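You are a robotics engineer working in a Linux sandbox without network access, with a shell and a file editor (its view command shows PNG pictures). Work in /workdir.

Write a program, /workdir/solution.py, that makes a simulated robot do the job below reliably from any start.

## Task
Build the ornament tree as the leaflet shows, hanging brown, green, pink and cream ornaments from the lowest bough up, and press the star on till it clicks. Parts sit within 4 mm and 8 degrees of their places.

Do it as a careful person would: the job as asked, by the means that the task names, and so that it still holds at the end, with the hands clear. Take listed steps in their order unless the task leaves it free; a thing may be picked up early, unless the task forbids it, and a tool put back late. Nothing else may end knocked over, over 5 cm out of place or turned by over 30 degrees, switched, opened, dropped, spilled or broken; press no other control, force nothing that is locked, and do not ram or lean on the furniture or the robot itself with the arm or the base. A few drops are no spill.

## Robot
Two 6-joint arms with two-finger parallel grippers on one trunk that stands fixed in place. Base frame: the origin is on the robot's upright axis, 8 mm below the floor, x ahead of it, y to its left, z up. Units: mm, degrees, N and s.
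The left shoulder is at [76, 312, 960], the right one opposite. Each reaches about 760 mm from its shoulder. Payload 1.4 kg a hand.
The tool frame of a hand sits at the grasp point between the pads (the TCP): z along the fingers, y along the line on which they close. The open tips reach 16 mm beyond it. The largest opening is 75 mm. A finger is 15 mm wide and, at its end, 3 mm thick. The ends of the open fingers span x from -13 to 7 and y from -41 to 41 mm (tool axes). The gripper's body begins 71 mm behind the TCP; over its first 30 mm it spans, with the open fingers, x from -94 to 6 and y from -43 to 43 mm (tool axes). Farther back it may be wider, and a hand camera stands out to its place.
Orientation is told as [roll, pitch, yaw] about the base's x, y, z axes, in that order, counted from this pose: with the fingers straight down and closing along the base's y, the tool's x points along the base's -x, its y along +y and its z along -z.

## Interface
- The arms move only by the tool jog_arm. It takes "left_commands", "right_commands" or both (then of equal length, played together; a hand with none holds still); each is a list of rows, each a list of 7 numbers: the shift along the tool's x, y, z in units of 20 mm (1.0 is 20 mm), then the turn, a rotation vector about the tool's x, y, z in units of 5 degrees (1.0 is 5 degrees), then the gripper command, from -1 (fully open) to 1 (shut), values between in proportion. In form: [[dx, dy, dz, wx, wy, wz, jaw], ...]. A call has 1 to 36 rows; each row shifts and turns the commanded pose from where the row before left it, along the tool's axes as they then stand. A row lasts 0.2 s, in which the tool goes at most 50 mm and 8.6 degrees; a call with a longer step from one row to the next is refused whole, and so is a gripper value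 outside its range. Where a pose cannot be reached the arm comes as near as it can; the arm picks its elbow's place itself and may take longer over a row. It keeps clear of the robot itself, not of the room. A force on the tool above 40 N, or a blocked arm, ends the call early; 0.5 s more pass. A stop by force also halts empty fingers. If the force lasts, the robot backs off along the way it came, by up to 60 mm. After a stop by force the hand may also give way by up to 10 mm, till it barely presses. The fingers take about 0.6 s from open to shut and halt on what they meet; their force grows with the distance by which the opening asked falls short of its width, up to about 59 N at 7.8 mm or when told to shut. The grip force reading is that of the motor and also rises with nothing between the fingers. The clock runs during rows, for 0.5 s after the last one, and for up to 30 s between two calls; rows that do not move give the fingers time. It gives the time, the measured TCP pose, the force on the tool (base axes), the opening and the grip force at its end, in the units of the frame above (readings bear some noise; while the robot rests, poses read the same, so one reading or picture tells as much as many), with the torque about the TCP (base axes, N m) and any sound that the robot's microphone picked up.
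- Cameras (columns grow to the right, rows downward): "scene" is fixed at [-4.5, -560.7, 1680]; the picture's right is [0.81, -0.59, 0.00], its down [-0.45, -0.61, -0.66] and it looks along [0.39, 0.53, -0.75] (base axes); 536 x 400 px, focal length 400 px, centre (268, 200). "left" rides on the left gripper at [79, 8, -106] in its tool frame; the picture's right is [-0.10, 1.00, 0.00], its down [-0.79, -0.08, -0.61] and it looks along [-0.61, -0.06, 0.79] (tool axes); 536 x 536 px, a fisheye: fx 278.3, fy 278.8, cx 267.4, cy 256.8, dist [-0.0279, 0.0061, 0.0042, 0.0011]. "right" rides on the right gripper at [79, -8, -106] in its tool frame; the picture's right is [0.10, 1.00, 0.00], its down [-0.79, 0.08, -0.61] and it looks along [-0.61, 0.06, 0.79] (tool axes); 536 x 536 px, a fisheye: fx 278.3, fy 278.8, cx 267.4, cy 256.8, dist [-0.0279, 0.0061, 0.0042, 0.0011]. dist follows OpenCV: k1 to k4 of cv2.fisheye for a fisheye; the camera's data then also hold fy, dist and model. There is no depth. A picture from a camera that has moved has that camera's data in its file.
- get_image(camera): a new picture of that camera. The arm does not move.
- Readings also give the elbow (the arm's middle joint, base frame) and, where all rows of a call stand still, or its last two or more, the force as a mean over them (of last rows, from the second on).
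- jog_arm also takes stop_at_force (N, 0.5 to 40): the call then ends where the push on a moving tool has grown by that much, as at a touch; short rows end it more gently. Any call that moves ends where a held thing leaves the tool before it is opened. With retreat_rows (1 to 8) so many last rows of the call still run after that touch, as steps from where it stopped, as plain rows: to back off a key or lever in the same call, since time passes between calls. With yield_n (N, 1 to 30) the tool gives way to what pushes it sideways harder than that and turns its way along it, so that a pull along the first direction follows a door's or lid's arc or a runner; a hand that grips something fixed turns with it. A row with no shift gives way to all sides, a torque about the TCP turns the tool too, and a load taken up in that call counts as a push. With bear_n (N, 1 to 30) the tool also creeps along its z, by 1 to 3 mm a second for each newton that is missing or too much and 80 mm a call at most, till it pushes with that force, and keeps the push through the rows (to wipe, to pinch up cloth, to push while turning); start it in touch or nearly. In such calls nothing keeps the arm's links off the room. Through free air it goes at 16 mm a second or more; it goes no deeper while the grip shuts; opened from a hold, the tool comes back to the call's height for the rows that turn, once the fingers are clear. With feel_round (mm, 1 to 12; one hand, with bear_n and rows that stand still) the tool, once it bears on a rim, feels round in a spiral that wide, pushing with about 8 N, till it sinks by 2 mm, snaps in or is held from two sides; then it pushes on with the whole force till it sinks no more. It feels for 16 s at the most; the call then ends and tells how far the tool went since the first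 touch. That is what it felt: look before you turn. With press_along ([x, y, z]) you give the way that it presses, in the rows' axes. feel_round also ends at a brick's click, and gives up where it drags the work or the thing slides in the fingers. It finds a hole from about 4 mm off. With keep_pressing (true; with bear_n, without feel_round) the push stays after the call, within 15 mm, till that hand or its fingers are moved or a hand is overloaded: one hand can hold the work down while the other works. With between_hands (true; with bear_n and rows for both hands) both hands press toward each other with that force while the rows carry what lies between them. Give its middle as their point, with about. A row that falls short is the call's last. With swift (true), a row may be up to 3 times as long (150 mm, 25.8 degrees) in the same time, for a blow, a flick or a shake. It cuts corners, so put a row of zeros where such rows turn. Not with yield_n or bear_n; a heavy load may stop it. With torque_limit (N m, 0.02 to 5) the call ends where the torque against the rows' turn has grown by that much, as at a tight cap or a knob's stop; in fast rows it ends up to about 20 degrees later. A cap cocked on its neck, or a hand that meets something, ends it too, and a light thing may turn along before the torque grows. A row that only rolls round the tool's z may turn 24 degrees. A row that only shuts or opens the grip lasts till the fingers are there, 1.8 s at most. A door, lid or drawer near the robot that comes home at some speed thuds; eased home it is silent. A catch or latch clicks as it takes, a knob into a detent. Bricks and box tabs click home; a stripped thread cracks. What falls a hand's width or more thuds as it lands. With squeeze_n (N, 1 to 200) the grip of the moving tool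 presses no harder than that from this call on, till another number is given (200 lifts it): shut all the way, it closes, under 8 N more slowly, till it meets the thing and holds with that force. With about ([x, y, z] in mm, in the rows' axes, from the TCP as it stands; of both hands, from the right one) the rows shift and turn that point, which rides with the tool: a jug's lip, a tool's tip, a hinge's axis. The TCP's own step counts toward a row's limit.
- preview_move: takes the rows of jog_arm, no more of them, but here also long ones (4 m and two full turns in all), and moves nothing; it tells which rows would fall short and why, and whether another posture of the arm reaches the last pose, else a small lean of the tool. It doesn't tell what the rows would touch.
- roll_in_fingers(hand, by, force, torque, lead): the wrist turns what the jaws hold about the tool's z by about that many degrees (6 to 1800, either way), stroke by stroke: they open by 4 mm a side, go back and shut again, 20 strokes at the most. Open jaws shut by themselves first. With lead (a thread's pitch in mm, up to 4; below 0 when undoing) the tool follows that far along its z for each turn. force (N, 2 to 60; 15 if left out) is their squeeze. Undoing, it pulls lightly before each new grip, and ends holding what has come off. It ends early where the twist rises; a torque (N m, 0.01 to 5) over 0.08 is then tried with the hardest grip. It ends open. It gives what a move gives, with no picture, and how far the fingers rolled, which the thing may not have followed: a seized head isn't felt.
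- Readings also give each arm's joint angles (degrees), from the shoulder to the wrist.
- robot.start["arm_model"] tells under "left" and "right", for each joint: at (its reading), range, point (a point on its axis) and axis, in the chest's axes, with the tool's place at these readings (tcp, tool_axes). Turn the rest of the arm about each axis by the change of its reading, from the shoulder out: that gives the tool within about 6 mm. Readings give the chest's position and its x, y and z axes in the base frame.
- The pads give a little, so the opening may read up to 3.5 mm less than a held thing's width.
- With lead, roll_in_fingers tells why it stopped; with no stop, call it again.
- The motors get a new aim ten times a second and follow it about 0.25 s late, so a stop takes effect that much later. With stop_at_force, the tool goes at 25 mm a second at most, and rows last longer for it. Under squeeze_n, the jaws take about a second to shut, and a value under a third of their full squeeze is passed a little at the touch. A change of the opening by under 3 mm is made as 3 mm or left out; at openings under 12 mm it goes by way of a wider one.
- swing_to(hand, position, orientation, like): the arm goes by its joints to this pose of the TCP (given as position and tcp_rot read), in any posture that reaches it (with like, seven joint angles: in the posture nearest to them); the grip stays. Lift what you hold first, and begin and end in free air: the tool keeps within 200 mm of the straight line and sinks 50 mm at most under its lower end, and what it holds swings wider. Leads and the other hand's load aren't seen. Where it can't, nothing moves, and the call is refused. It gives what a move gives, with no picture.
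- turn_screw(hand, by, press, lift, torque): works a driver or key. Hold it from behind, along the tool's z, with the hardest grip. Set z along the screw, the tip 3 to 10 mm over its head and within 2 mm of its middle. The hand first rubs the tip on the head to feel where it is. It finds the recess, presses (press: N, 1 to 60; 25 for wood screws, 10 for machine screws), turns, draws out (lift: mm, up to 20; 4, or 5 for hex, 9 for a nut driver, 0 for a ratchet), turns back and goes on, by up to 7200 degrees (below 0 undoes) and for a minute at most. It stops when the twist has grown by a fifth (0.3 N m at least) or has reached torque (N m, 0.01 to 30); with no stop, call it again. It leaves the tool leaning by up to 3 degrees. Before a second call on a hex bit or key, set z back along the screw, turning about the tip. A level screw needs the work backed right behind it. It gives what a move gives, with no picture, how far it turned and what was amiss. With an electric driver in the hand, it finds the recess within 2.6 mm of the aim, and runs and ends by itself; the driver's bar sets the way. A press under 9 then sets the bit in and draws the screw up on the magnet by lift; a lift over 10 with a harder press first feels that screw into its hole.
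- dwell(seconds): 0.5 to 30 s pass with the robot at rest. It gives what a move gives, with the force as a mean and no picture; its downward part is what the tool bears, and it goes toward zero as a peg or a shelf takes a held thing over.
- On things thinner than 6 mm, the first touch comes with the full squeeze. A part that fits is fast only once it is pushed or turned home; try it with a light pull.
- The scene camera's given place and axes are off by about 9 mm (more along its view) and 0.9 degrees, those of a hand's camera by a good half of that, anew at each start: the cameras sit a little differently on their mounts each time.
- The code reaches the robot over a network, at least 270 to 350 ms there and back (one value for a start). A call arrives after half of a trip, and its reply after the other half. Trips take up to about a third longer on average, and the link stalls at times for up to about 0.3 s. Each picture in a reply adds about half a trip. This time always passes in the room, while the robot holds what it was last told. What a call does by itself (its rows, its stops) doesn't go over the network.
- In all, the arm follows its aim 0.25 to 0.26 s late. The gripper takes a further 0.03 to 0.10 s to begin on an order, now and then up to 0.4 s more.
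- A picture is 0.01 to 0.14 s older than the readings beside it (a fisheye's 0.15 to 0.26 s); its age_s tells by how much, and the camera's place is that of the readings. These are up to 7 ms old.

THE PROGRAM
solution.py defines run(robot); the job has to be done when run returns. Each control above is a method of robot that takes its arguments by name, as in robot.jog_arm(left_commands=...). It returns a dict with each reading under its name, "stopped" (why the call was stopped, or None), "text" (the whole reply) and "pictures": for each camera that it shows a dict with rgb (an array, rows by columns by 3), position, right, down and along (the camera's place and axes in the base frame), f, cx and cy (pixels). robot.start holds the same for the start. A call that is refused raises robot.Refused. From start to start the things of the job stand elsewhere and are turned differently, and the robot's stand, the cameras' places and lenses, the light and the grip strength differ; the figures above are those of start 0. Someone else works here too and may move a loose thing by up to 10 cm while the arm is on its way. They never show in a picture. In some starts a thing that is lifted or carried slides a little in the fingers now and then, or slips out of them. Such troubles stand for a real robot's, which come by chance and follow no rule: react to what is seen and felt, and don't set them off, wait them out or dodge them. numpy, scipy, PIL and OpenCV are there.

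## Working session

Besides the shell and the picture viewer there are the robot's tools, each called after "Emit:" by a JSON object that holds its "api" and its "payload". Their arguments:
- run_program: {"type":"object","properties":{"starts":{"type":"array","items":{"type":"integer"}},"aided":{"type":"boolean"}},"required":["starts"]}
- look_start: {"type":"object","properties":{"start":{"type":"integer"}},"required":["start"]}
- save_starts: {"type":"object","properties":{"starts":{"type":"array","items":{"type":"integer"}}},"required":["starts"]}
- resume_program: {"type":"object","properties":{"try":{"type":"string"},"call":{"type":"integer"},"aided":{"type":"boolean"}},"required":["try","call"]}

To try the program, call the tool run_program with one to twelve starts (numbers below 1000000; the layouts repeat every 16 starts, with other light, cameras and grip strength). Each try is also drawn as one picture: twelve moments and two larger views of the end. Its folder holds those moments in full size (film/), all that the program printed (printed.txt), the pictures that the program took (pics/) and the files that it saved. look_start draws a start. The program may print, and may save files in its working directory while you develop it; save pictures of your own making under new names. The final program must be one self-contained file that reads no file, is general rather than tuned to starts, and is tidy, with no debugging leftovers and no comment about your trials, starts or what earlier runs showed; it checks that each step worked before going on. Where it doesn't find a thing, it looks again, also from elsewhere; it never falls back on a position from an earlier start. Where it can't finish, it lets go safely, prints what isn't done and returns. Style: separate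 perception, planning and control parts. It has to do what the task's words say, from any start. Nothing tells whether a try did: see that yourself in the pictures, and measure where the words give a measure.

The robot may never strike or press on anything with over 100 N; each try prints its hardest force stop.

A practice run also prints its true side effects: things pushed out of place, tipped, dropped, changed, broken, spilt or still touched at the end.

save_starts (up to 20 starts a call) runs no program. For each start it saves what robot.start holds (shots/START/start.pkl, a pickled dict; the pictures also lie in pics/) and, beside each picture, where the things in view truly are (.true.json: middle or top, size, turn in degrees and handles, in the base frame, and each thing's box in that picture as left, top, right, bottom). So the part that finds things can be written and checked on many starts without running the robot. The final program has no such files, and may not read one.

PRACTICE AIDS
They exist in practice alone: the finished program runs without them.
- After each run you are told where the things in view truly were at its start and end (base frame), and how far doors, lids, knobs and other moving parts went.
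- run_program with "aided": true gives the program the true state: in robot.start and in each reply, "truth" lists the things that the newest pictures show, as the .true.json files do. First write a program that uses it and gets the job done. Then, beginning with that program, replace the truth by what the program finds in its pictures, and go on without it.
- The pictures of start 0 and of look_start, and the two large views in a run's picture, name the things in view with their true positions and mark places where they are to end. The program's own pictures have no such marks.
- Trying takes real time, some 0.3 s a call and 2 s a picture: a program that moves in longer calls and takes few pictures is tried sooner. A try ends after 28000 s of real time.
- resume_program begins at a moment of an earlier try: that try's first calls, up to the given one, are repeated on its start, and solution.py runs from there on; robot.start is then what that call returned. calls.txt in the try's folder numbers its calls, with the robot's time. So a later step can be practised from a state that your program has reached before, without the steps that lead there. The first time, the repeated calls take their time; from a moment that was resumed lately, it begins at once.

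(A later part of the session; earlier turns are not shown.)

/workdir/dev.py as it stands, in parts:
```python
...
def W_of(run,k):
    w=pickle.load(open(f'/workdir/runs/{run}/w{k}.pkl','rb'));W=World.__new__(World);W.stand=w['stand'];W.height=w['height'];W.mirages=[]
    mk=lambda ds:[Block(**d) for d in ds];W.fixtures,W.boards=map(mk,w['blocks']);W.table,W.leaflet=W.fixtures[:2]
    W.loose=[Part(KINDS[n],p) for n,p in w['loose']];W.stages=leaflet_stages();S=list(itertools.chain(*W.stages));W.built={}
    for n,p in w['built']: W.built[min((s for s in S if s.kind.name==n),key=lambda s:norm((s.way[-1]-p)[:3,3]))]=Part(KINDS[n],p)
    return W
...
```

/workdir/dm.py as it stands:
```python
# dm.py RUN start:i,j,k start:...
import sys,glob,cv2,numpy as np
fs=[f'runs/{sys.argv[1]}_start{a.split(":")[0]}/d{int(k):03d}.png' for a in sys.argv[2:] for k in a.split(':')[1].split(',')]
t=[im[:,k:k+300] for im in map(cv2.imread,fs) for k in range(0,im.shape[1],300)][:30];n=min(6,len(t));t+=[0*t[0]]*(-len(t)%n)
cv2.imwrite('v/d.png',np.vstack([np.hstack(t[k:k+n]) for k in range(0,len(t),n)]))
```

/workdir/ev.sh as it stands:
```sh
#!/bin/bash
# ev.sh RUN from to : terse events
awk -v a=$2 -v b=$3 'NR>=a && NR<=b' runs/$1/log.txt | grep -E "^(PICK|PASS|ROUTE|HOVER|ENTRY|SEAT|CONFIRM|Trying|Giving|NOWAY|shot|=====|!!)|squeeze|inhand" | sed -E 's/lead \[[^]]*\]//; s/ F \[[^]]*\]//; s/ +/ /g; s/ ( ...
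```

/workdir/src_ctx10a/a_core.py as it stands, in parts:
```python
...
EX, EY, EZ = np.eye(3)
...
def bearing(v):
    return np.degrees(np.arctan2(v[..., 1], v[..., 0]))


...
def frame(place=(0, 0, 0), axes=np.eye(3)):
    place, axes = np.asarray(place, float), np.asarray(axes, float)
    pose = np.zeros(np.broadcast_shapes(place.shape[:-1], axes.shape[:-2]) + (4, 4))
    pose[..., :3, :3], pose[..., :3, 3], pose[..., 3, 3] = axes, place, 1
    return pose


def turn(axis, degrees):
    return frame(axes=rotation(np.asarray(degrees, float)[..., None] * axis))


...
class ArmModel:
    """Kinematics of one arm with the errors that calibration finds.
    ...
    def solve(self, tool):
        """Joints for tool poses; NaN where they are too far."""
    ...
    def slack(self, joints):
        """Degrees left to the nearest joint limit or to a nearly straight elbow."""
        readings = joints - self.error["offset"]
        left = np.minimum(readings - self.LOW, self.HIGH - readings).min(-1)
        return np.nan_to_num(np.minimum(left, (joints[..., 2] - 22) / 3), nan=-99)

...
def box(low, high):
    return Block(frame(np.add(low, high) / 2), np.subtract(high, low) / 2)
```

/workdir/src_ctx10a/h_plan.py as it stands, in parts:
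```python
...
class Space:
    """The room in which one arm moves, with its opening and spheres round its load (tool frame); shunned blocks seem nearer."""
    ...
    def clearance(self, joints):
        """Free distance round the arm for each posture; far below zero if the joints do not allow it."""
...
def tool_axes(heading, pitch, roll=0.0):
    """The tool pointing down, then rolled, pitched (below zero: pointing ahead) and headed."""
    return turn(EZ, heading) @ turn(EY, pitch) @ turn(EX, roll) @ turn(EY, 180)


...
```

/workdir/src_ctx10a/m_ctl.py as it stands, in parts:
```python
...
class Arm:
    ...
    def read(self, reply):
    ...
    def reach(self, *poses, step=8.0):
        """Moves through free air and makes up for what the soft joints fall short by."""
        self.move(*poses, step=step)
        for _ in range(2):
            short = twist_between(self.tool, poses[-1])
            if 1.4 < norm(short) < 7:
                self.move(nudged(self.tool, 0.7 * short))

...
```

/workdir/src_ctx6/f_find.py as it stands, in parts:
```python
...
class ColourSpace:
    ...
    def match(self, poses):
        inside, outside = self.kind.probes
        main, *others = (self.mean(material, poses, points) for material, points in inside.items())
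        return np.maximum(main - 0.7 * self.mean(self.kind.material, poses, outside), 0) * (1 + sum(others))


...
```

View /workdir/v/d.png

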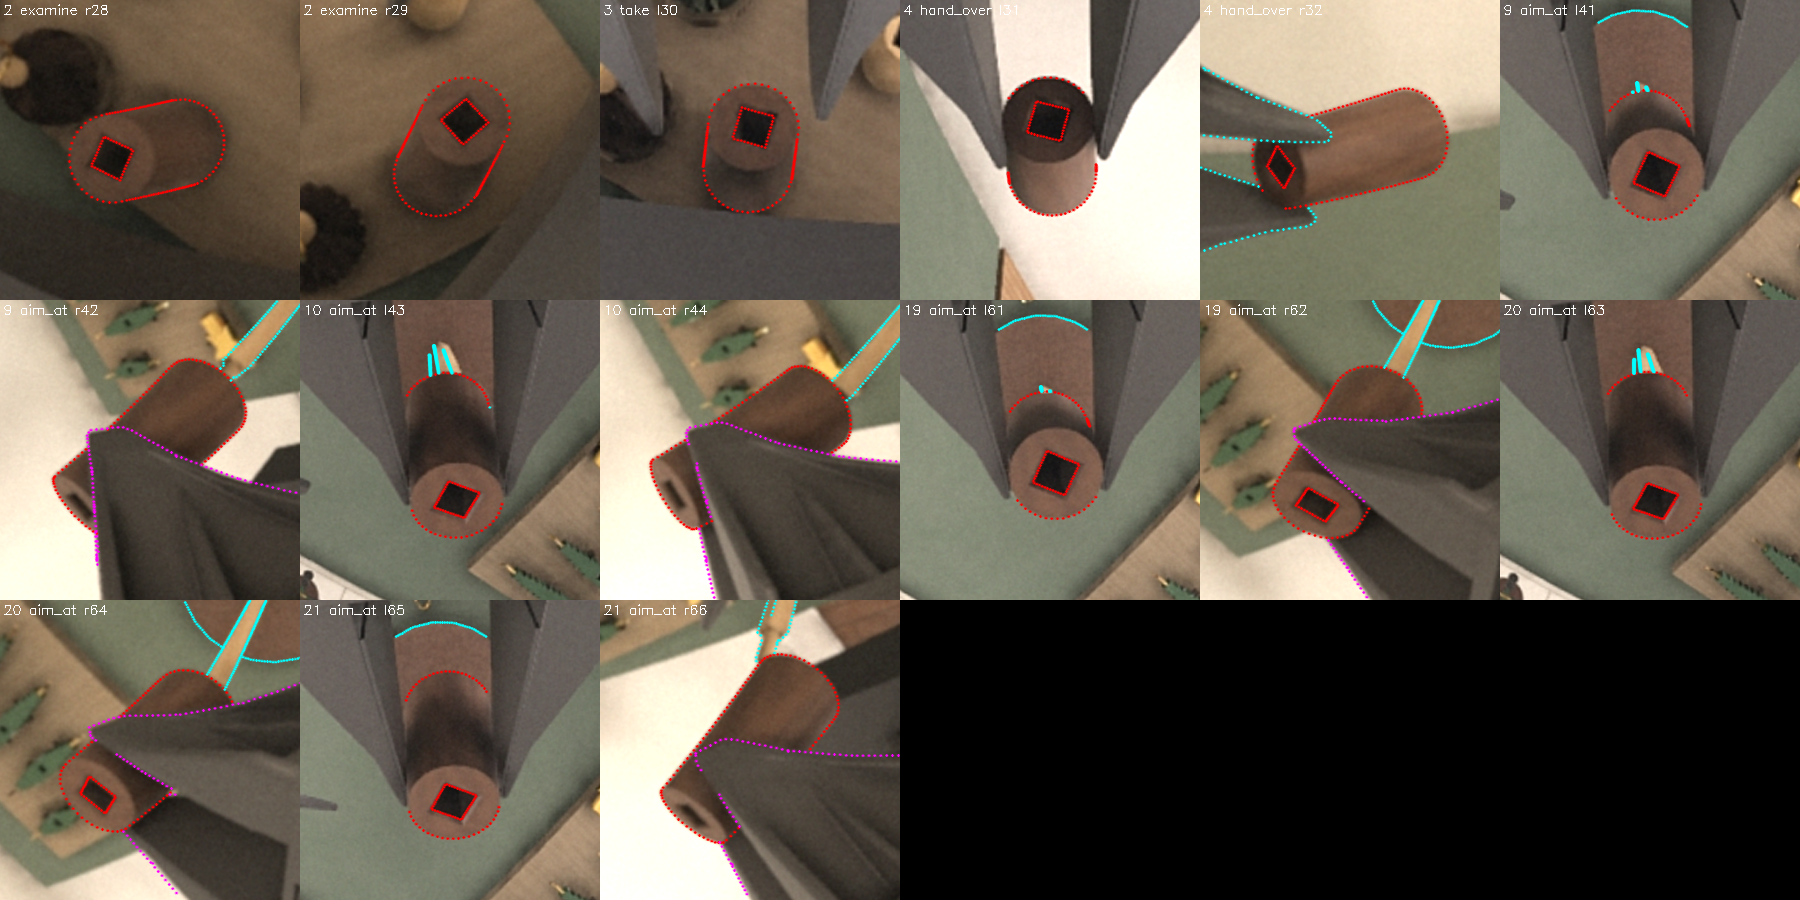

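```bash
cd /workdir && ./ev.sh 024_start43 85 125 | tail -9; echo; ./ev.sh 024_start47 500 740 | grep -v shot | cut -c1-70; echo; ./ev.sh 024_start50 325 339;  awk 'NR>=334 && NR<=337' runs/024_start50/log.txt;  ./ev.sh 024_start35 665 676; awk 'NR>=672 && NR<=675' runs/024_start35/log.txt; ./ev.sh 024_start50 530 542 | tail -4;  awk 'NR>=1020 && NR<=1033' runs/024_start50/log.txt | cut -c1-150
```

```text
shot 6 confirm 0.19 | 0.87
CONFIRM [ 2.5 1.2 -1.4 -0.7 1. -1.1]
Trying again: the trunk is not in its place.
shot 7 square_up 0.74
===== trunk 275.8 104 16:04:57
shot 8 confirm 0.53 | 0.65
CONFIRM [-2.6 -1.7 1.3 -0.2 0. -0. ]
shot 9 square_up 0.84
===== longest bough 308.9 138 16:06:14

PICK 1 -1.7 0 11.0 [44.] [3. 2. 2.] [-0.64 0.65 0.41] [-0.75 -0.43 -0.
 1101 l n1 {'squeeze_n': 4.0} [356.2 16.4 756.3] w 40.3 
ROUTE left 0.0
 inhand [ 0.1 0.9 -0.5 -6. -1.3 -1. ] discord [ 0.1 -0.4 0.7]
HOVER [-2.5 -0.5 0.8 1.6 3.5 3.2]
 inhand [ 0. 0. 0.2 -0.1 0.3 0.2] discord [ 0.9 2.8 -0.6]
HOVER [ 0.5 1.1 -0.9 -0.9 0.3 0.8]
CONFIRM [ 0.4 4.5 1.1 2.2 -4.3 3.8]
===== green ball 1146.5 258 16:23:03
PICK 1 -6.0 0 11.0 [44.] [3. 2. 3.] [ 0.59 -0.81 -0.04] [-0.66 -0.45 -
 1184 l n1 {'squeeze_n': 4.0} [ 324.8 -144.8 774.3] w 39.6 
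PASS -5.4 [-2. 0. -1.] [-0.59 -0.5 0.63] [ 0.79 -0.22 0.57]
 inhand [-2.2 -0.5 -1. 20.5 3. -1.1] discord [-0.3 1.6 1.1]
 inhand [ 0.8 1.3 0.1 -1.1 -1.2 1.5] discord [ 2.1 2.2 -2. ]
 1218 r n1 {'squeeze_n': 4.0} [ 451.4 -4.3 1059.5] w 42.9 
 1219 r n1 {'squeeze_n': 6.0} [ 451.4 -4.3 1059.5] w 42.9 
PASS -3.3 [-0. 3. 3.] [-0.88 0.24 -0.41] [ 0.07 -0.78 -0.62]
 inhand [-5. 0.8 4.3 19.3 13.5 13. ] discord [ 1.3 0.3 -0.8]
PASS -5.8 [-1. 0. 3.] [ 0.14 0.99 -0.04] [ 0.41 -0.1 -0.91]
 inhand [ 0.1 -0.8 -0.7 0.8 1.1 0.9] discord [-1.5 0.8 0.7]
 inhand [ 0.6 0.6 -0. 0.3 -0.1 -0.4] discord [ 1. 0.3 -0.8]
 1278 l n1 {'squeeze_n': 4.0} [ 482.3 43.2 1077.3] w 42.2 
 1280 l n1 {'squeeze_n': 6.0} [ 482.5 43.5 1077.2] w 38.3 
ROUTE left 1.8181818181818181
 inhand [ 1.9 -0.4 -3.1 -6.8 4.7 -13. ] discord [ 0.2 -0.5 -0.1]
HOVER [ 3.5 0.4 -4.7 1.3 -9.4 -12.2]
PASS -6.4 [-2. -1. -2.] [-0.8 0.36 0.49] [0.58 0.23 0.78]
 inhand [-0.9 0.3 0.7 0.2 -0.3 1.4] discord [0.7 0.2 0.1]
 inhand [-0.7 -0.3 0.8 1.6 1.8 2. ] discord [-0.8 1.8 1.3]
 1338 r n1 {'squeeze_n': 4.0} [411.3 4.2 940. ] w 40.9 
PASS -3.6 [-1. 6. 2.] [-0.6 0.13 -0.79] [ 0.2 -0.93 -0.3 ]
 inhand [-1.2 -0.3 -0.4 -0.7 -8.8 -8.8] discord [ 0. -3. -1.]
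PASS -4.1 [-1. 4. 3.] [-0.75 0.28 -0.6 ] [ 0.17 -0.79 -0.58]
 inhand [-0.2 1. 0.7 -1.6 0.4 -3.8] discord [ 1. -1.7 -1.2]
 inhand [ 0.2 -0.6 -0.6 -0.3 0.7 1.2] discord [ 1.4 -0.5 0.4]
 1400 l n1 {'squeeze_n': 4.0} [340.3 -81.8 972.9] w 40.6 
Trying again: found no grasp in which to place the green ball.
 inhand [ 0.7 -0.3 -1. 3.6 1.7 5.5] discord [-1. 0.2 1.6]
NOWAY -1 [[16.6, 22.4, 79.7, 38.3, 27.8, -80.6], [72.0, 76.5, 52.0, -7
Trying again: found no free way for the arm.
 inhand [ 0.5 0.5 -1. 0.8 -1.7 -2.2] discord [-0.2 -0.2 2.2]
===== green ball 1467.2 317 16:30:16
ROUTE left 0.0
 inhand [-0.4 -0.4 1.3 -3. 1. 4.1] discord [-0.9 -1.2 0.3]
HOVER [-1.5 -0.6 -0.2 -1.6 0.9 4.7]
 inhand [ 0.2 0.1 -0.5 0.3 -0.2 -0. ] discord [0.1 1. 1.2]
HOVER [ 1.2 1.2 3.1 0.1 -0.5 0.2]
CONFIRM [ 1.8 1.3 0.4 0.3 -3.1 -7.3]
===== bead 1552.6 325 16:31:35
PICK 1 -1.6 0 11.0 [31.] [2. 2. 3.] [ 0.62 -0.78 0. ] [-0.59 -0.47 -0.

 786 l n1 {'squeeze_n': 4.0} [310.9 58.6 788.4] w 40.3 
ROUTE left 0.0
shot 29 aim_at 0.68 brown0.58 | 0.15 | 0.65 | 0.73
 inhand [ 3. 0.1 -1.7 5.7 2.5 6. ] discord [ 1.5 -3.8 2. ]
Trying again: the place of the brown ball is not to be seen.
shot 29 aim_at 0.68 brown0.58 wood0.46 wire0.80 | 0.15 walnut0.20 wood0.01 | 0.65 fir0.62 wire0.69 | 0.73 grey0.76
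   inhand [ 3.   0.1 -1.7  5.7  2.5  6. ] discord [ 1.5 -3.8  2. ]
   limb 0.12 [-1.2 -2.1  0.1  0.1  0.3 -0. ]
   limb 0.39 [-0.5  0.1 -0.9 -1.  -0.2  2.5]
ROUTE right 0.0
shot 68 aim_at 0.70 green0.59 | 0.75 | 0.26 | 0.72
 inhand [ 5.5 -0.3 18.3 -1.9 9.8 12.1] discord [-2.8 0.9 -1.8]
Trying again: the place of the green ball is not to be seen.
   inhand [ 5.5 -0.3 18.3 -1.9  9.8 12.1] discord [-2.8  0.9 -1.8]
   limb 0.75 [ 0.   0.1 -0.1 -0.  -0.  -0.1]
   limb 0.39 [-0.   0.9 -0.3 -0.5 -1.7  1.1]
Trying again: the place of the green ball is not to be seen.
shot 49 aim_at 0.80 | 0.77 | 0.81
 inhand [ 0.1 0. -0.4 -0.2 7.8 -0.1] discord [ 0.2 0.8 -2.2]
ENTRY [ 1.7 1.6 -2. -4.3 4.5 1. ]
Trying again: the bead did not go onto the post.
PICK 1 -6.3 0 11.0 [25.] [ 1.  0. 12.] [ 0. -1.  0.] [-0.04 -0.   -1.  ]
  2163 l n1  [359.4 635.3 825.3] lead [ 3.5  1.5  0.9  0.2 -0.2 -0.2] F [-1. -0. -0.] w 35.8 
   trip 3 0 top 852.0 
  2169 l n26  [277.  630.3 834.6] lead [ 3.3  1.4 -0.8  0.  -0.1  0.1] F [-1. -2. -0.] w 35.8 
shot 105 take 0.89 fir0.84 wire0.94 hole0.83
   rivals [0.88] [-0.7  1.8 -0.2 -0.  -0.2  0. ]
  2172 l n7  [275.6 630.8 789.2] lead [ 3.7  2.6 -2.2  0.  -0.2 -0.1] F [-0. -2.  1.] w 35.8 
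  2173 l n1  [275.9 631.5 787.1] lead [ 3.6  2.8 -1.2  0.1 -0.3 -0.1] F [-3. -5.  0.] w 35.8 
  2174 l n1 {'squeeze_n': 200.0} [276.6 632.4 787.7] lead [ 2.9  1.9 -1.8  0.  -0.2 -0.1] F [-1. -2.  1.] w 23.0 
  2177 l n7  [276.1 633.  830.1] lead [ 4.2  2.   0.4  0.2 -0.4 -0.2] F [ 1.  1. -1.] w 23.0 
PASS -4.4 [29.  3. -0.] [ 0. -0. -1.] [ 0.05 -1.    0.  ]
   trip 3 0 top 1059.0 load
!!2185 l n34  [ 452.5 -115.7  938.8] lead [0. 0. 0. 0. 0. 0.] F [ 0. -1.  0.] w 0.0 heard: thud stopped in row 32 (left hand): the held thing left the
Trying again: the shortest bough slipped out of the left hand.
```

```bash
cd /workdir && awk 'NR>=1440' runs/024_start45/log.txt | cut -c1-170; ls runs/024_start45/film | tail -5; python3 dm.py 024 45:118,119,$(ls runs/024_start45/d*.png | tail -2 | grep -o -E "[0-9]{3}\.png" | cut -c1-3 | paste -sd,)
```

```text
Trying again: found no grasp in which to place the star.
  2888 l n5  [477.3 -32.4 966.7] lead [ 1.3  0.3 -1.   0.4 -0.   0.1] F [-2.  1.  0.] w 18.7 
  2894 r n22  [ 218.3 -429.4 1099.9] lead [ 0.9 -4.4  4.7 -0.5  0.2  0.5] F [ 0. -0.  1.] w 21.1 
   trip 3 0 top 1082.0 load
  2900 l n28  [555.1 352.4 815.7] lead [ 2.7 -0.4 -0.4 -0.1 -0.2  0.2] F [ 2.  1. -1.] w 18.6 
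  2903 l n10 {'stop_at_force': 12} [566.8 334.2 776.2] lead [ 2.4  0.3 -0.7 -0.3 -0.1  0.1] F [-2. -0.  2.] w 18.6 
  2904 l n1  [567.7 333.9 776.9] lead [ 1.5  0.6 -1.4 -0.3 -0.1 -0.2] F [-1. -0.  0.] w 30.6 
  2907 l n10  [516.3 332.9 830.2] lead [ 0.4  0.3 -0.4 -0.1  0.1 -0.2] F [ 5.  0. -2.] w 30.6 
===== star 2907.2 581 17:00:44
  2911 l n12  [556.9 407.  807.1] lead [ 1.1 -0.1 -0.8 -0.4  0.3 -0.1] F [-2. -2.  1.] w 30.6 
  2914 l n8  [607.8 345.5 840.9] lead [ 2.4 -0.3  0.7  0.1 -0.1  0.2] F [ 2. -0. -0.] w 30.6 
shot 155 examine 0.83 gold0.84
   rivals [0.34 0.84] [ -2.9  12.8 -21.1 118.5  80.8  11.7]
PICK 1 -8.8 0 11.0 [35.] [-7. 13. 10.] [-0.81  0.   -0.59] [-0.03 -1.    0.04]
  2918 l n1  [608.7 345.4 842.5] lead [ 1.5 -0.2 -0.9  0.2 -0.1 -0.1] F [-2.  1. -0.] w 45.6 
   trip 3 0 top 933.0 
  2924 l n22  [533.6 330.  799.9] lead [ 0.7 -0.7 -1.2 -0.1  0.1 -0.3] F [-4. -0. -0.] w 45.6 
shot 156 take 0.74 gold0.75
   rivals [0.75] [ 0.9 -0.9  0.3  0.3 -0.  -0.5]
  2926 l n6  [532.7 328.6 763. ] lead [ 1.5 -0.9 -9.3 -0.2  0.1 -0.5] F [ 4. -0. 14.] w 45.7 
  2930 l n1 {'squeeze_n': 7.0} [530.2 330.1 763.1] lead [ 4.  -2.4 -9.3 -0.5 -0.3 -0.3] F [ 2.  1. 11.] w 0.0 
  2932 l n1  [530.9 333.  762.7] lead [ 3.4 -5.4 -8.9 -1.2 -0.6 -0.1] F [-3.  1.  9.] w 45.6 
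  2934 l n6  [528.4 332.6 805.9] lead [ 1.2 -0.7  0.6 -0.3  0.1 -0.2] F [ 5.  0. -2.] w 45.8 
Giving up: the left hand missed the star.
  2938 l n17  [ 218.5  429.8 1103. ] lead [ 0.8  1.2 -1.1 -0.1  0.1 -0.3] F [-0.  0.  2.] w 45.8 
  2939 l n1  [ 217.5  429.7 1102.2] lead [ 1.8  1.4 -0.3  0.   0.1 -0.4] F [ 2. -1.  1.] w 74.8 
  2941 r n2  [ 220.8 -431.1 1102. ] lead [-0.3  0.1  0.   0.1  0.2 -0.1] F [-1. -0. -2.] w 21.1 
  2942 r n1  [ 220.4 -431.1 1102.2] lead [ 0.1  0.1 -0.2  0.1  0.   0. ] F [-1. -1. -0.] w 75.0 
Not done: star.
07_1242s.png
08_1534s.png
09_1995s.png
10_2455s.png
11_2942s.png
```

View /workdir/v/d.png

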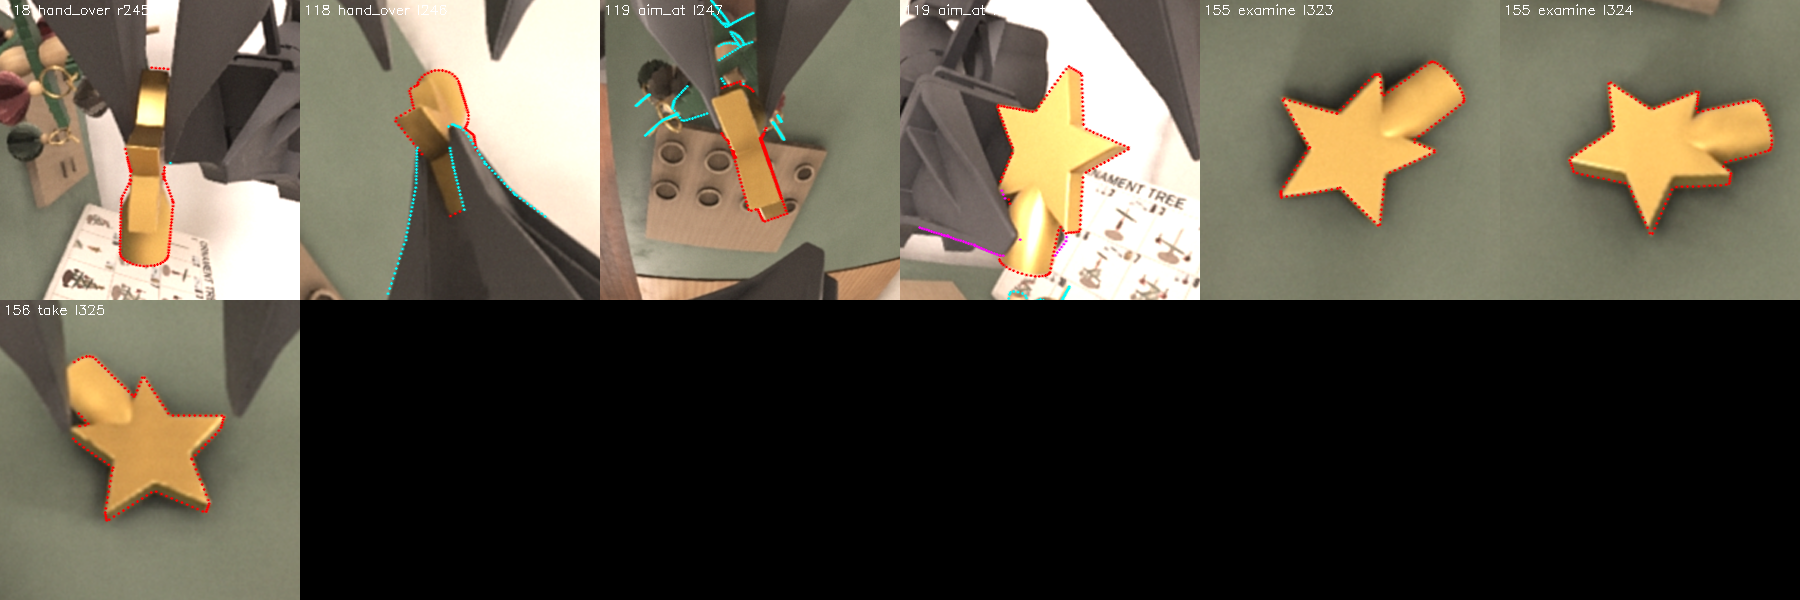

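```bash
cd /workdir
cat > /tmp/s.py <<'E'
exec(open('dev.py').read())
W=W_of('024_start50',13);print(W.table.pose[:3,3],W.table.half,bearing(W.table.pose[:3,0]),W.height)
M=ArmModel('right');rng=np.random.default_rng(0);n=40000
for r in range(460,780,30):
    pitch,roll,spin=rng.uniform([-90,-40,-180],[10,40,180],(n,3)).T
    out=[]
    for op in (0,36,74):
        T=frame([76+r,-312,W.height+4])@tool_axes(0,pitch,roll)@turn(EZ,spin)@frame([-3,-op/2,-16])
        q=M.solve(T);ok=M.slack(q)>4
        c=Space(M,[box((0,-900,600),(1500,900,W.height))],op).clearance(q[ok])>1
        p=pitch[ok][c];s=abs(spin[ok][c]);out.append((op,c.sum(),(p.max().round(),p.min().round(),s.min().round(),s.max().round()) if c.any() else ''))
    print(r,[(a,int(b),[int(x) for x in c]) for a,b,c in out])
E
timeout 300 python3 /tmp/s.py; grep -n -A75 "^class ArmModel" src/a_core.py | grep -n -i -E "limit|range|def |LOW|HIGH" ; grep -n -E "^[A-Z_, ]+ = " src/a_core.py
```

```text
[609.88 261.19 592.91] [398.74 600.18 150.  ] 7.69605207443203 742.914251480788
460 [(0, 13096, [10, -65, 0, 131]), (36, 7790, [10, -71, 0, 131]), (74, 7672, [10, -74, 0, 127])]
490 [(0, 11433, [8, -65, 0, 126]), (36, 6859, [10, -73, 0, 126]), (74, 6804, [10, -75, 0, 125])]
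520 [(0, 9756, [2, -65, 0, 127]), (36, 5776, [6, -72, 0, 126]), (74, 5799, [9, -75, 0, 127])]
550 [(0, 8207, [-5, -65, 0, 125]), (36, 4663, [-2, -72, 0, 125]), (74, 4659, [2, -74, 0, 125])]
580 [(0, 6665, [-12, -65, 0, 123]), (36, 3854, [-9, -72, 0, 124]), (74, 3774, [-6, -75, 0, 124])]
610 [(0, 5121, [-18, -66, 0, 121]), (36, 3057, [-22, -73, 0, 119]), (74, 2965, [-24, -75, 0, 119])]
640 [(0, 3414, [-26, -65, 0, 117]), (36, 2145, [-31, -73, 0, 117]), (74, 2089, [-33, -74, 0, 115])]
670 [(0, 1930, [-33, -65, 1, 117]), (36, 1271, [-37, -72, 1, 114]), (74, 1202, [-41, -74, 1, 114])]
700 [(0, 725, [-43, -65, 37, 114]), (36, 510, [-48, -72, 37, 110]), (74, 439, [-50, -74, 24, 112])]
730 [(0, 40, [-57, -65, 62, 106]), (36, 75, [-60, -72, 68, 107]), (74, 73, [-64, -74, 72, 106])]
760 [(0, 0, []), (36, 0, []), (74, 0, [])]
7:140-    LOW = np.array([-148.0, -88, 2, -88, 2, -118])
8:141-    HIGH = np.array([173.0, 118, 175, 88, 178, 118])
25:158-    def __init__(self, hand, errors=USUAL):
29:162-    def set_errors(self, errors):
36:169-    def links(self, joints):
46:179-    def tool(self, joints):
49:182-    def solve(self, tool):
67:200-    def slack(self, joints):
68:201-        """Degrees left to the nearest joint limit or to a nearly straight elbow."""
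70:203-        left = np.minimum(readings - self.LOW, self.HIGH - readings).min(-1)
73:206-    def deflection(self, joints):
24:HANDS = ("left", "right")
25:EX, EY, EZ = np.eye(3)
140:    LOW = np.array([-148.0, -88, 2, -88, 2, -118])
141:    HIGH = np.array([173.0, 118, 175, 88, 178, 118])
142:    TOOL = frame([166.3, 0, -44], [[0, 0, 1], [0, 1, 0], [-1, 0, 0]])
143:    DEGREES_PER_NM = np.array([0.14, 0.14, 0.14, 2.9, 3.4, 3.4])
145:    ERRORS = {
155:    USUAL = np.concatenate([usual for usual, _ in ERRORS.values()])
156:    SPREAD = np.concatenate([spread for _, spread in ERRORS.values()])
```

```bash
cd /workdir && cat > /tmp/s.py <<'E'
import re,glob,numpy as np
rows=[]
for f in sorted(glob.glob('runs/02[34]_*/log.txt')):
    L=open(f).read().splitlines();kind=''
    for i,l in enumerate(L):
        if l.startswith('====='): kind=l[6:].split()[0]
        if l.startswith('ENTRY'):
            mv=[x for x in L[i-10:i] if re.match(r'..\d+ [lr] n',x)]
            g=lambda s,k:np.array(re.findall(r'\[([^\]]*)\]',s)[k].split(),float)
            e=g(l,0)
            rows.append((f[5:16],kind,g(mv[-2],1)[2]-g(mv[-3],1)[2],g(mv[-2],2)[2]-g(mv[-3],2)[2],g(mv[-1],1)[2]-g(mv[-3],1)[2],e))
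print(len(rows),np.histogram([r[2] for r in rows if r[1]!='star'],np.arange(-12,5)))
for r in rows:
    if r[2]<-3 or r[5][2]>-4.8 or r[1]=='star': print(r[0],r[1],np.round(r[2:5],1),r[5])
E
python3 /tmp/s.py; grep -n -B1 -A6 "class Setback" src/a_core.py; grep -n "FINGERTIP" src/*_*.py | head -3
```

```text
145 (array([ 0,  3,  2,  0,  0,  0,  0,  3,  6, 20, 29, 34, 25,  7,  0,  2]), array([-12, -11, -10,  -9,  -8,  -7,  -6,  -5,  -4,  -3,  -2,  -1,   0,
         1,   2,   3,   4]))
023_start26 longest [-4.3  0.  -6.2] [ 0.6 -1.3 -9.  -1.   1.6  0.8]
023_start26 star [ 1.1  0.  -0.5] [  0.2   0.7 -12.5  -0.3   0.3   0.6]
023_start29 longest [-1.   0.  -9.7] [-0.2  0.5 -3.3  0.6 -1.1 -0.1]
023_start30 star [  0.4   2.  -10.9] [ 1.8 -1.2 -0.3 -0.1 -1.8 -0. ]
023_start30 star [-0.4  2.  -2.7] [  0.3   1.5 -10.4   0.1  -0.1   0.8]
023_start34 longest [ -2.9   1.  -14.8] [ 1.1 -0.5  0.4  2.7 -1.1 -1.4]
023_start34 longest [-10.1   1.  -12.9] [ 1.2 -0.6  0.   1.8 -0.7 -1.2]
023_start34 longest [ -1.3   2.  -12.3] [ 0.3 -2.  -1.   1.5  3.4 -1.1]
023_start34 short [ -0.3   4.  -13.4] [ 1.3  0.6 -1.9  1.3 -1.3 -0.4]
023_start34 star [ -1.2   0.  -12.9] [-2.6  2.2 -0.5  1.  -1.1  0.2]
023_start34 star [-0.4 -1.  -5. ] [ 0.1  0.9 -9.5  0.  -0.2 -0.9]
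023_start60 bead [ -0.9   2.  -13. ] [-0.6 -0.6 -0.4  0.7  0.2  0.8]
023_start60 star [ -0.4   0.  -14.8] [-0.6  2.9  0.4  1.1 -1.6  0.8]
023_start60 star [ 1.8  0.  -6.5] [-0.2 -0.  -8.2  0.3 -0.5 -0. ]
024_start35 bead [-3.2 -1.  -4.6] [  0.3   0.6 -10.2  -0.3  -0.2   0.5]
024_start35 star [-0.6 -1.  -1.4] [  0.4  -0.5 -13.3   0.    0.6   1.7]
024_start37 short [-3.1 -1.  -1. ] [ -0.5  -0.  -12.3  -0.2   0.1   0.7]
024_start37 star [  1.   -1.  -10.4] [-0.8 -0.6 -3.2  1.3 -1.1  0.7]
024_start37 star [ 0.8  0.  -0.5] [  0.4   0.6 -13.8  -0.5   0.3  -0.5]
024_start40 trunk [-10.5   6.  -24.4] [ 9.2  1.7 14.9 -5.3  7.6  0.2]
024_start40 trunk [-10.6   4.  -25. ] [10.2  1.2 16.7 -6.5  9.  -0.7]
024_start40 star [ 1.5  1.  -1.8] [  0.6   0.1 -11.5  -0.2   0.4  -0.3]
024_start41 long [-4.  2. -1.] [  0.6  -0.4 -11.2   0.   -0.1   0. ]
024_start41 shortest [-3.1  0.  -2. ] [ -0.3   0.1 -11.1  -0.8   1.   -0.2]
024_start41 star [ 0.4  0.  -4.7] [ -0.2   0.8 -11.   -0.7  -0.6   0.3]
024_start43 shortest [-3.9  3.  -6.4] [ 0.1  0.4 -7.8  0.3  0.5 -1.3]
024_start43 star [ 0.1  0.  -1.6] [ -0.1  -0.  -12.2  -0.3  -0.1  -0.5]
024_start47 short [-3.6  0.  -2.4] [ -0.2  -0.1 -11.7  -0.3   0.5  -1.9]
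024_start47 shortest [-4.8  5.  -3.5] [ -0.3   0.1 -11.6  -0.8   0.1  -1.3]
024_start47 star [-1.   1.  -2.3] [ -0.2   0.3 -11.6  -0.1   0.2   1. ]
024_start50 longest [-9.6  5.  -4.5] [ -0.1  -1.8 -10.4  -0.2   1.3   0.6]
024_start50 bead [-1.4  2.  -9.9] [ 1.7  1.6 -2.  -4.3  4.5  1. ]
024_start50 long [-9.9  2.  -6.4] [ 0.8  0.3 -9.6 -0.6 -0.1  0.8]
024_start50 short [-4.5  2.  -2.6] [ -0.9   0.6 -13.9  -0.4   0.7   0.3]
27-
28:class Setback(Exception):
29-    """A step did not work out; it may be tried again."""
30-
31-
32-class Balk(Setback):
33-    """The robot would not go on, lest it meet itself."""
34-
src/b_cam.py:7:FINGERTIP = np.array([[-43.9, 1.76, -28.2], [-15.6, -0.1, 2.8], [-4.6, 0.15, 15.6],
src/c_cal.py:83:        edge = apply(picture.tool, (FINGERTIP + picture.opening / 2 * EY) * [1, sign, 1])
```

```bash
cd /workdir && cat > /tmp/s.py <<'E'
import re,glob,numpy as np
for f in sorted(glob.glob('runs/024_*/log.txt')):
    L=open(f).read().splitlines();kind='';out=[];rev=[]
    for l in L:
        if l.startswith('====='): kind=l[6:].split()[0]
        if l.startswith('ROUTE'): c=float(l.split()[2])
        if l.startswith('HOVER'): h=float(l.strip(']').split()[-1])
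        if l.startswith('CONFIRM'):
            y=float(l.strip('] ').split()[-1])
            if kind in('brown','green','pink','cream'): out.append(f'{kind[0]} c{c:.1f} h{h:.0f} y{y:.0f}')
            if kind=='star': rev.append(round(y))
    print(f[5:16],' | '.join(out),'\n      review',rev)
E
python3 /tmp/s.py; python3 -c "
import json,glob
d=json.load(open(glob.glob('shots/0/pics/*scene*.true.json')[0]));print([k for k in d]);print([t for t in d['things'] if 'brown' in t['name']][0])"
```

```text
024_start35 b c0.0 h-2 y0 | b c0.0 h-2 y-9 | b c0.0 h0 y45 | b c0.0 h0 y50 | b c0.0 h2 y-2 | b c0.0 h-1 y-1 | g c0.0 h-3 y-10 | g c2.8 h-0 y0 | p c0.0 h-3 y-8 | p c0.0 h-0 y1 | c c0.0 h-0 y0 | c c0.0 h-0 y-3 
      review [2, 1, -1, -6, -5, -2, 1, 0, -4]
024_start37 b c0.0 h-1 y-0 | b c0.0 h3 y8 | g c1.8 h1 y-31 | g c0.0 h-1 y-8 | p c0.0 h0 y5 | p c0.0 h0 y4 | c c0.0 h-0 y-3 | c c0.0 h-0 y0 
      review [-1, 1, -16, -2, 1, 0, 20, -2, -1]
024_start40 b c0.0 h0 y4 | b c0.0 h1 y0 | g c0.0 h2 y11 | g c2.1 h2 y3 | p c2.1 h-0 y-7 | p c0.0 h-0 y-3 | c c0.0 h1 y-0 | c c0.0 h-0 y-7 
      review [-2, -2, 8, 4, -8, -3, 3, 0, -8]
024_start41 b c0.0 h-1 y4 | b c0.0 h1 y10 | g c0.0 h-0 y1 | g c0.0 h-1 y-6 | p c0.0 h0 y0 | p c2.8 h-0 y-11 | c c0.0 h-0 y2 | c c0.0 h-1 y-4 
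      review [-1, -10, 0, -1, 25, -3, -6, 1, -11]
024_start43 b c2.8 h-1 y10 | b c2.1 h1 y-4 | g c0.0 h1 y4 | g c0.0 h0 y1 | p c0.0 h-0 y1 | p c0.0 h0 y-1 | c c0.0 h0 y-5 | c c2.5 h1 y-2 
      review [-2, 2, 0, 5, 1, -1, -1, -3, -2]
024_start45 b c0.0 h-0 y0 | b c0.0 h-0 y-1 | g c0.0 h4 y10 | g c2.5 h-0 y0 | p c0.0 h0 y1 | p c0.0 h-0 y-4 | c c0.0 h1 y4 | c c0.0 h1 y0 
      review []
024_start47 b c0.0 h1 y-2 | b c0.0 h1 y-1 | b c2.1 h-0 y-12 | g c0.0 h1 y4 | g c0.0 h0 y-7 | p c0.0 h-0 y1 | p c0.0 h3 y-6 | c c0.0 h2 y-14 | c c2.1 h-1 y10 
      review [2, -2, -4, 2, -8, 1, -1, -8, 8]
024_start50 b c0.0 h-0 y12 | b c1.8 h0 y-3 | g c0.0 h1 y4 | g c1.8 h0 y3 | p c0.0 h0 y4 | p c0.0 h-0 y-9 
      review []
['time_s', 'things']
{'name': 'little brown paper ball', 'centre': [272.0, 59.0, 765.0], 'size': [44.0, 44.0, 77.0], 'yaw': 88.0, 'tilt': 101, 'foot_top_z': [727.0, 803.0]}
```

View /workdir/runs/024_start47/film.png

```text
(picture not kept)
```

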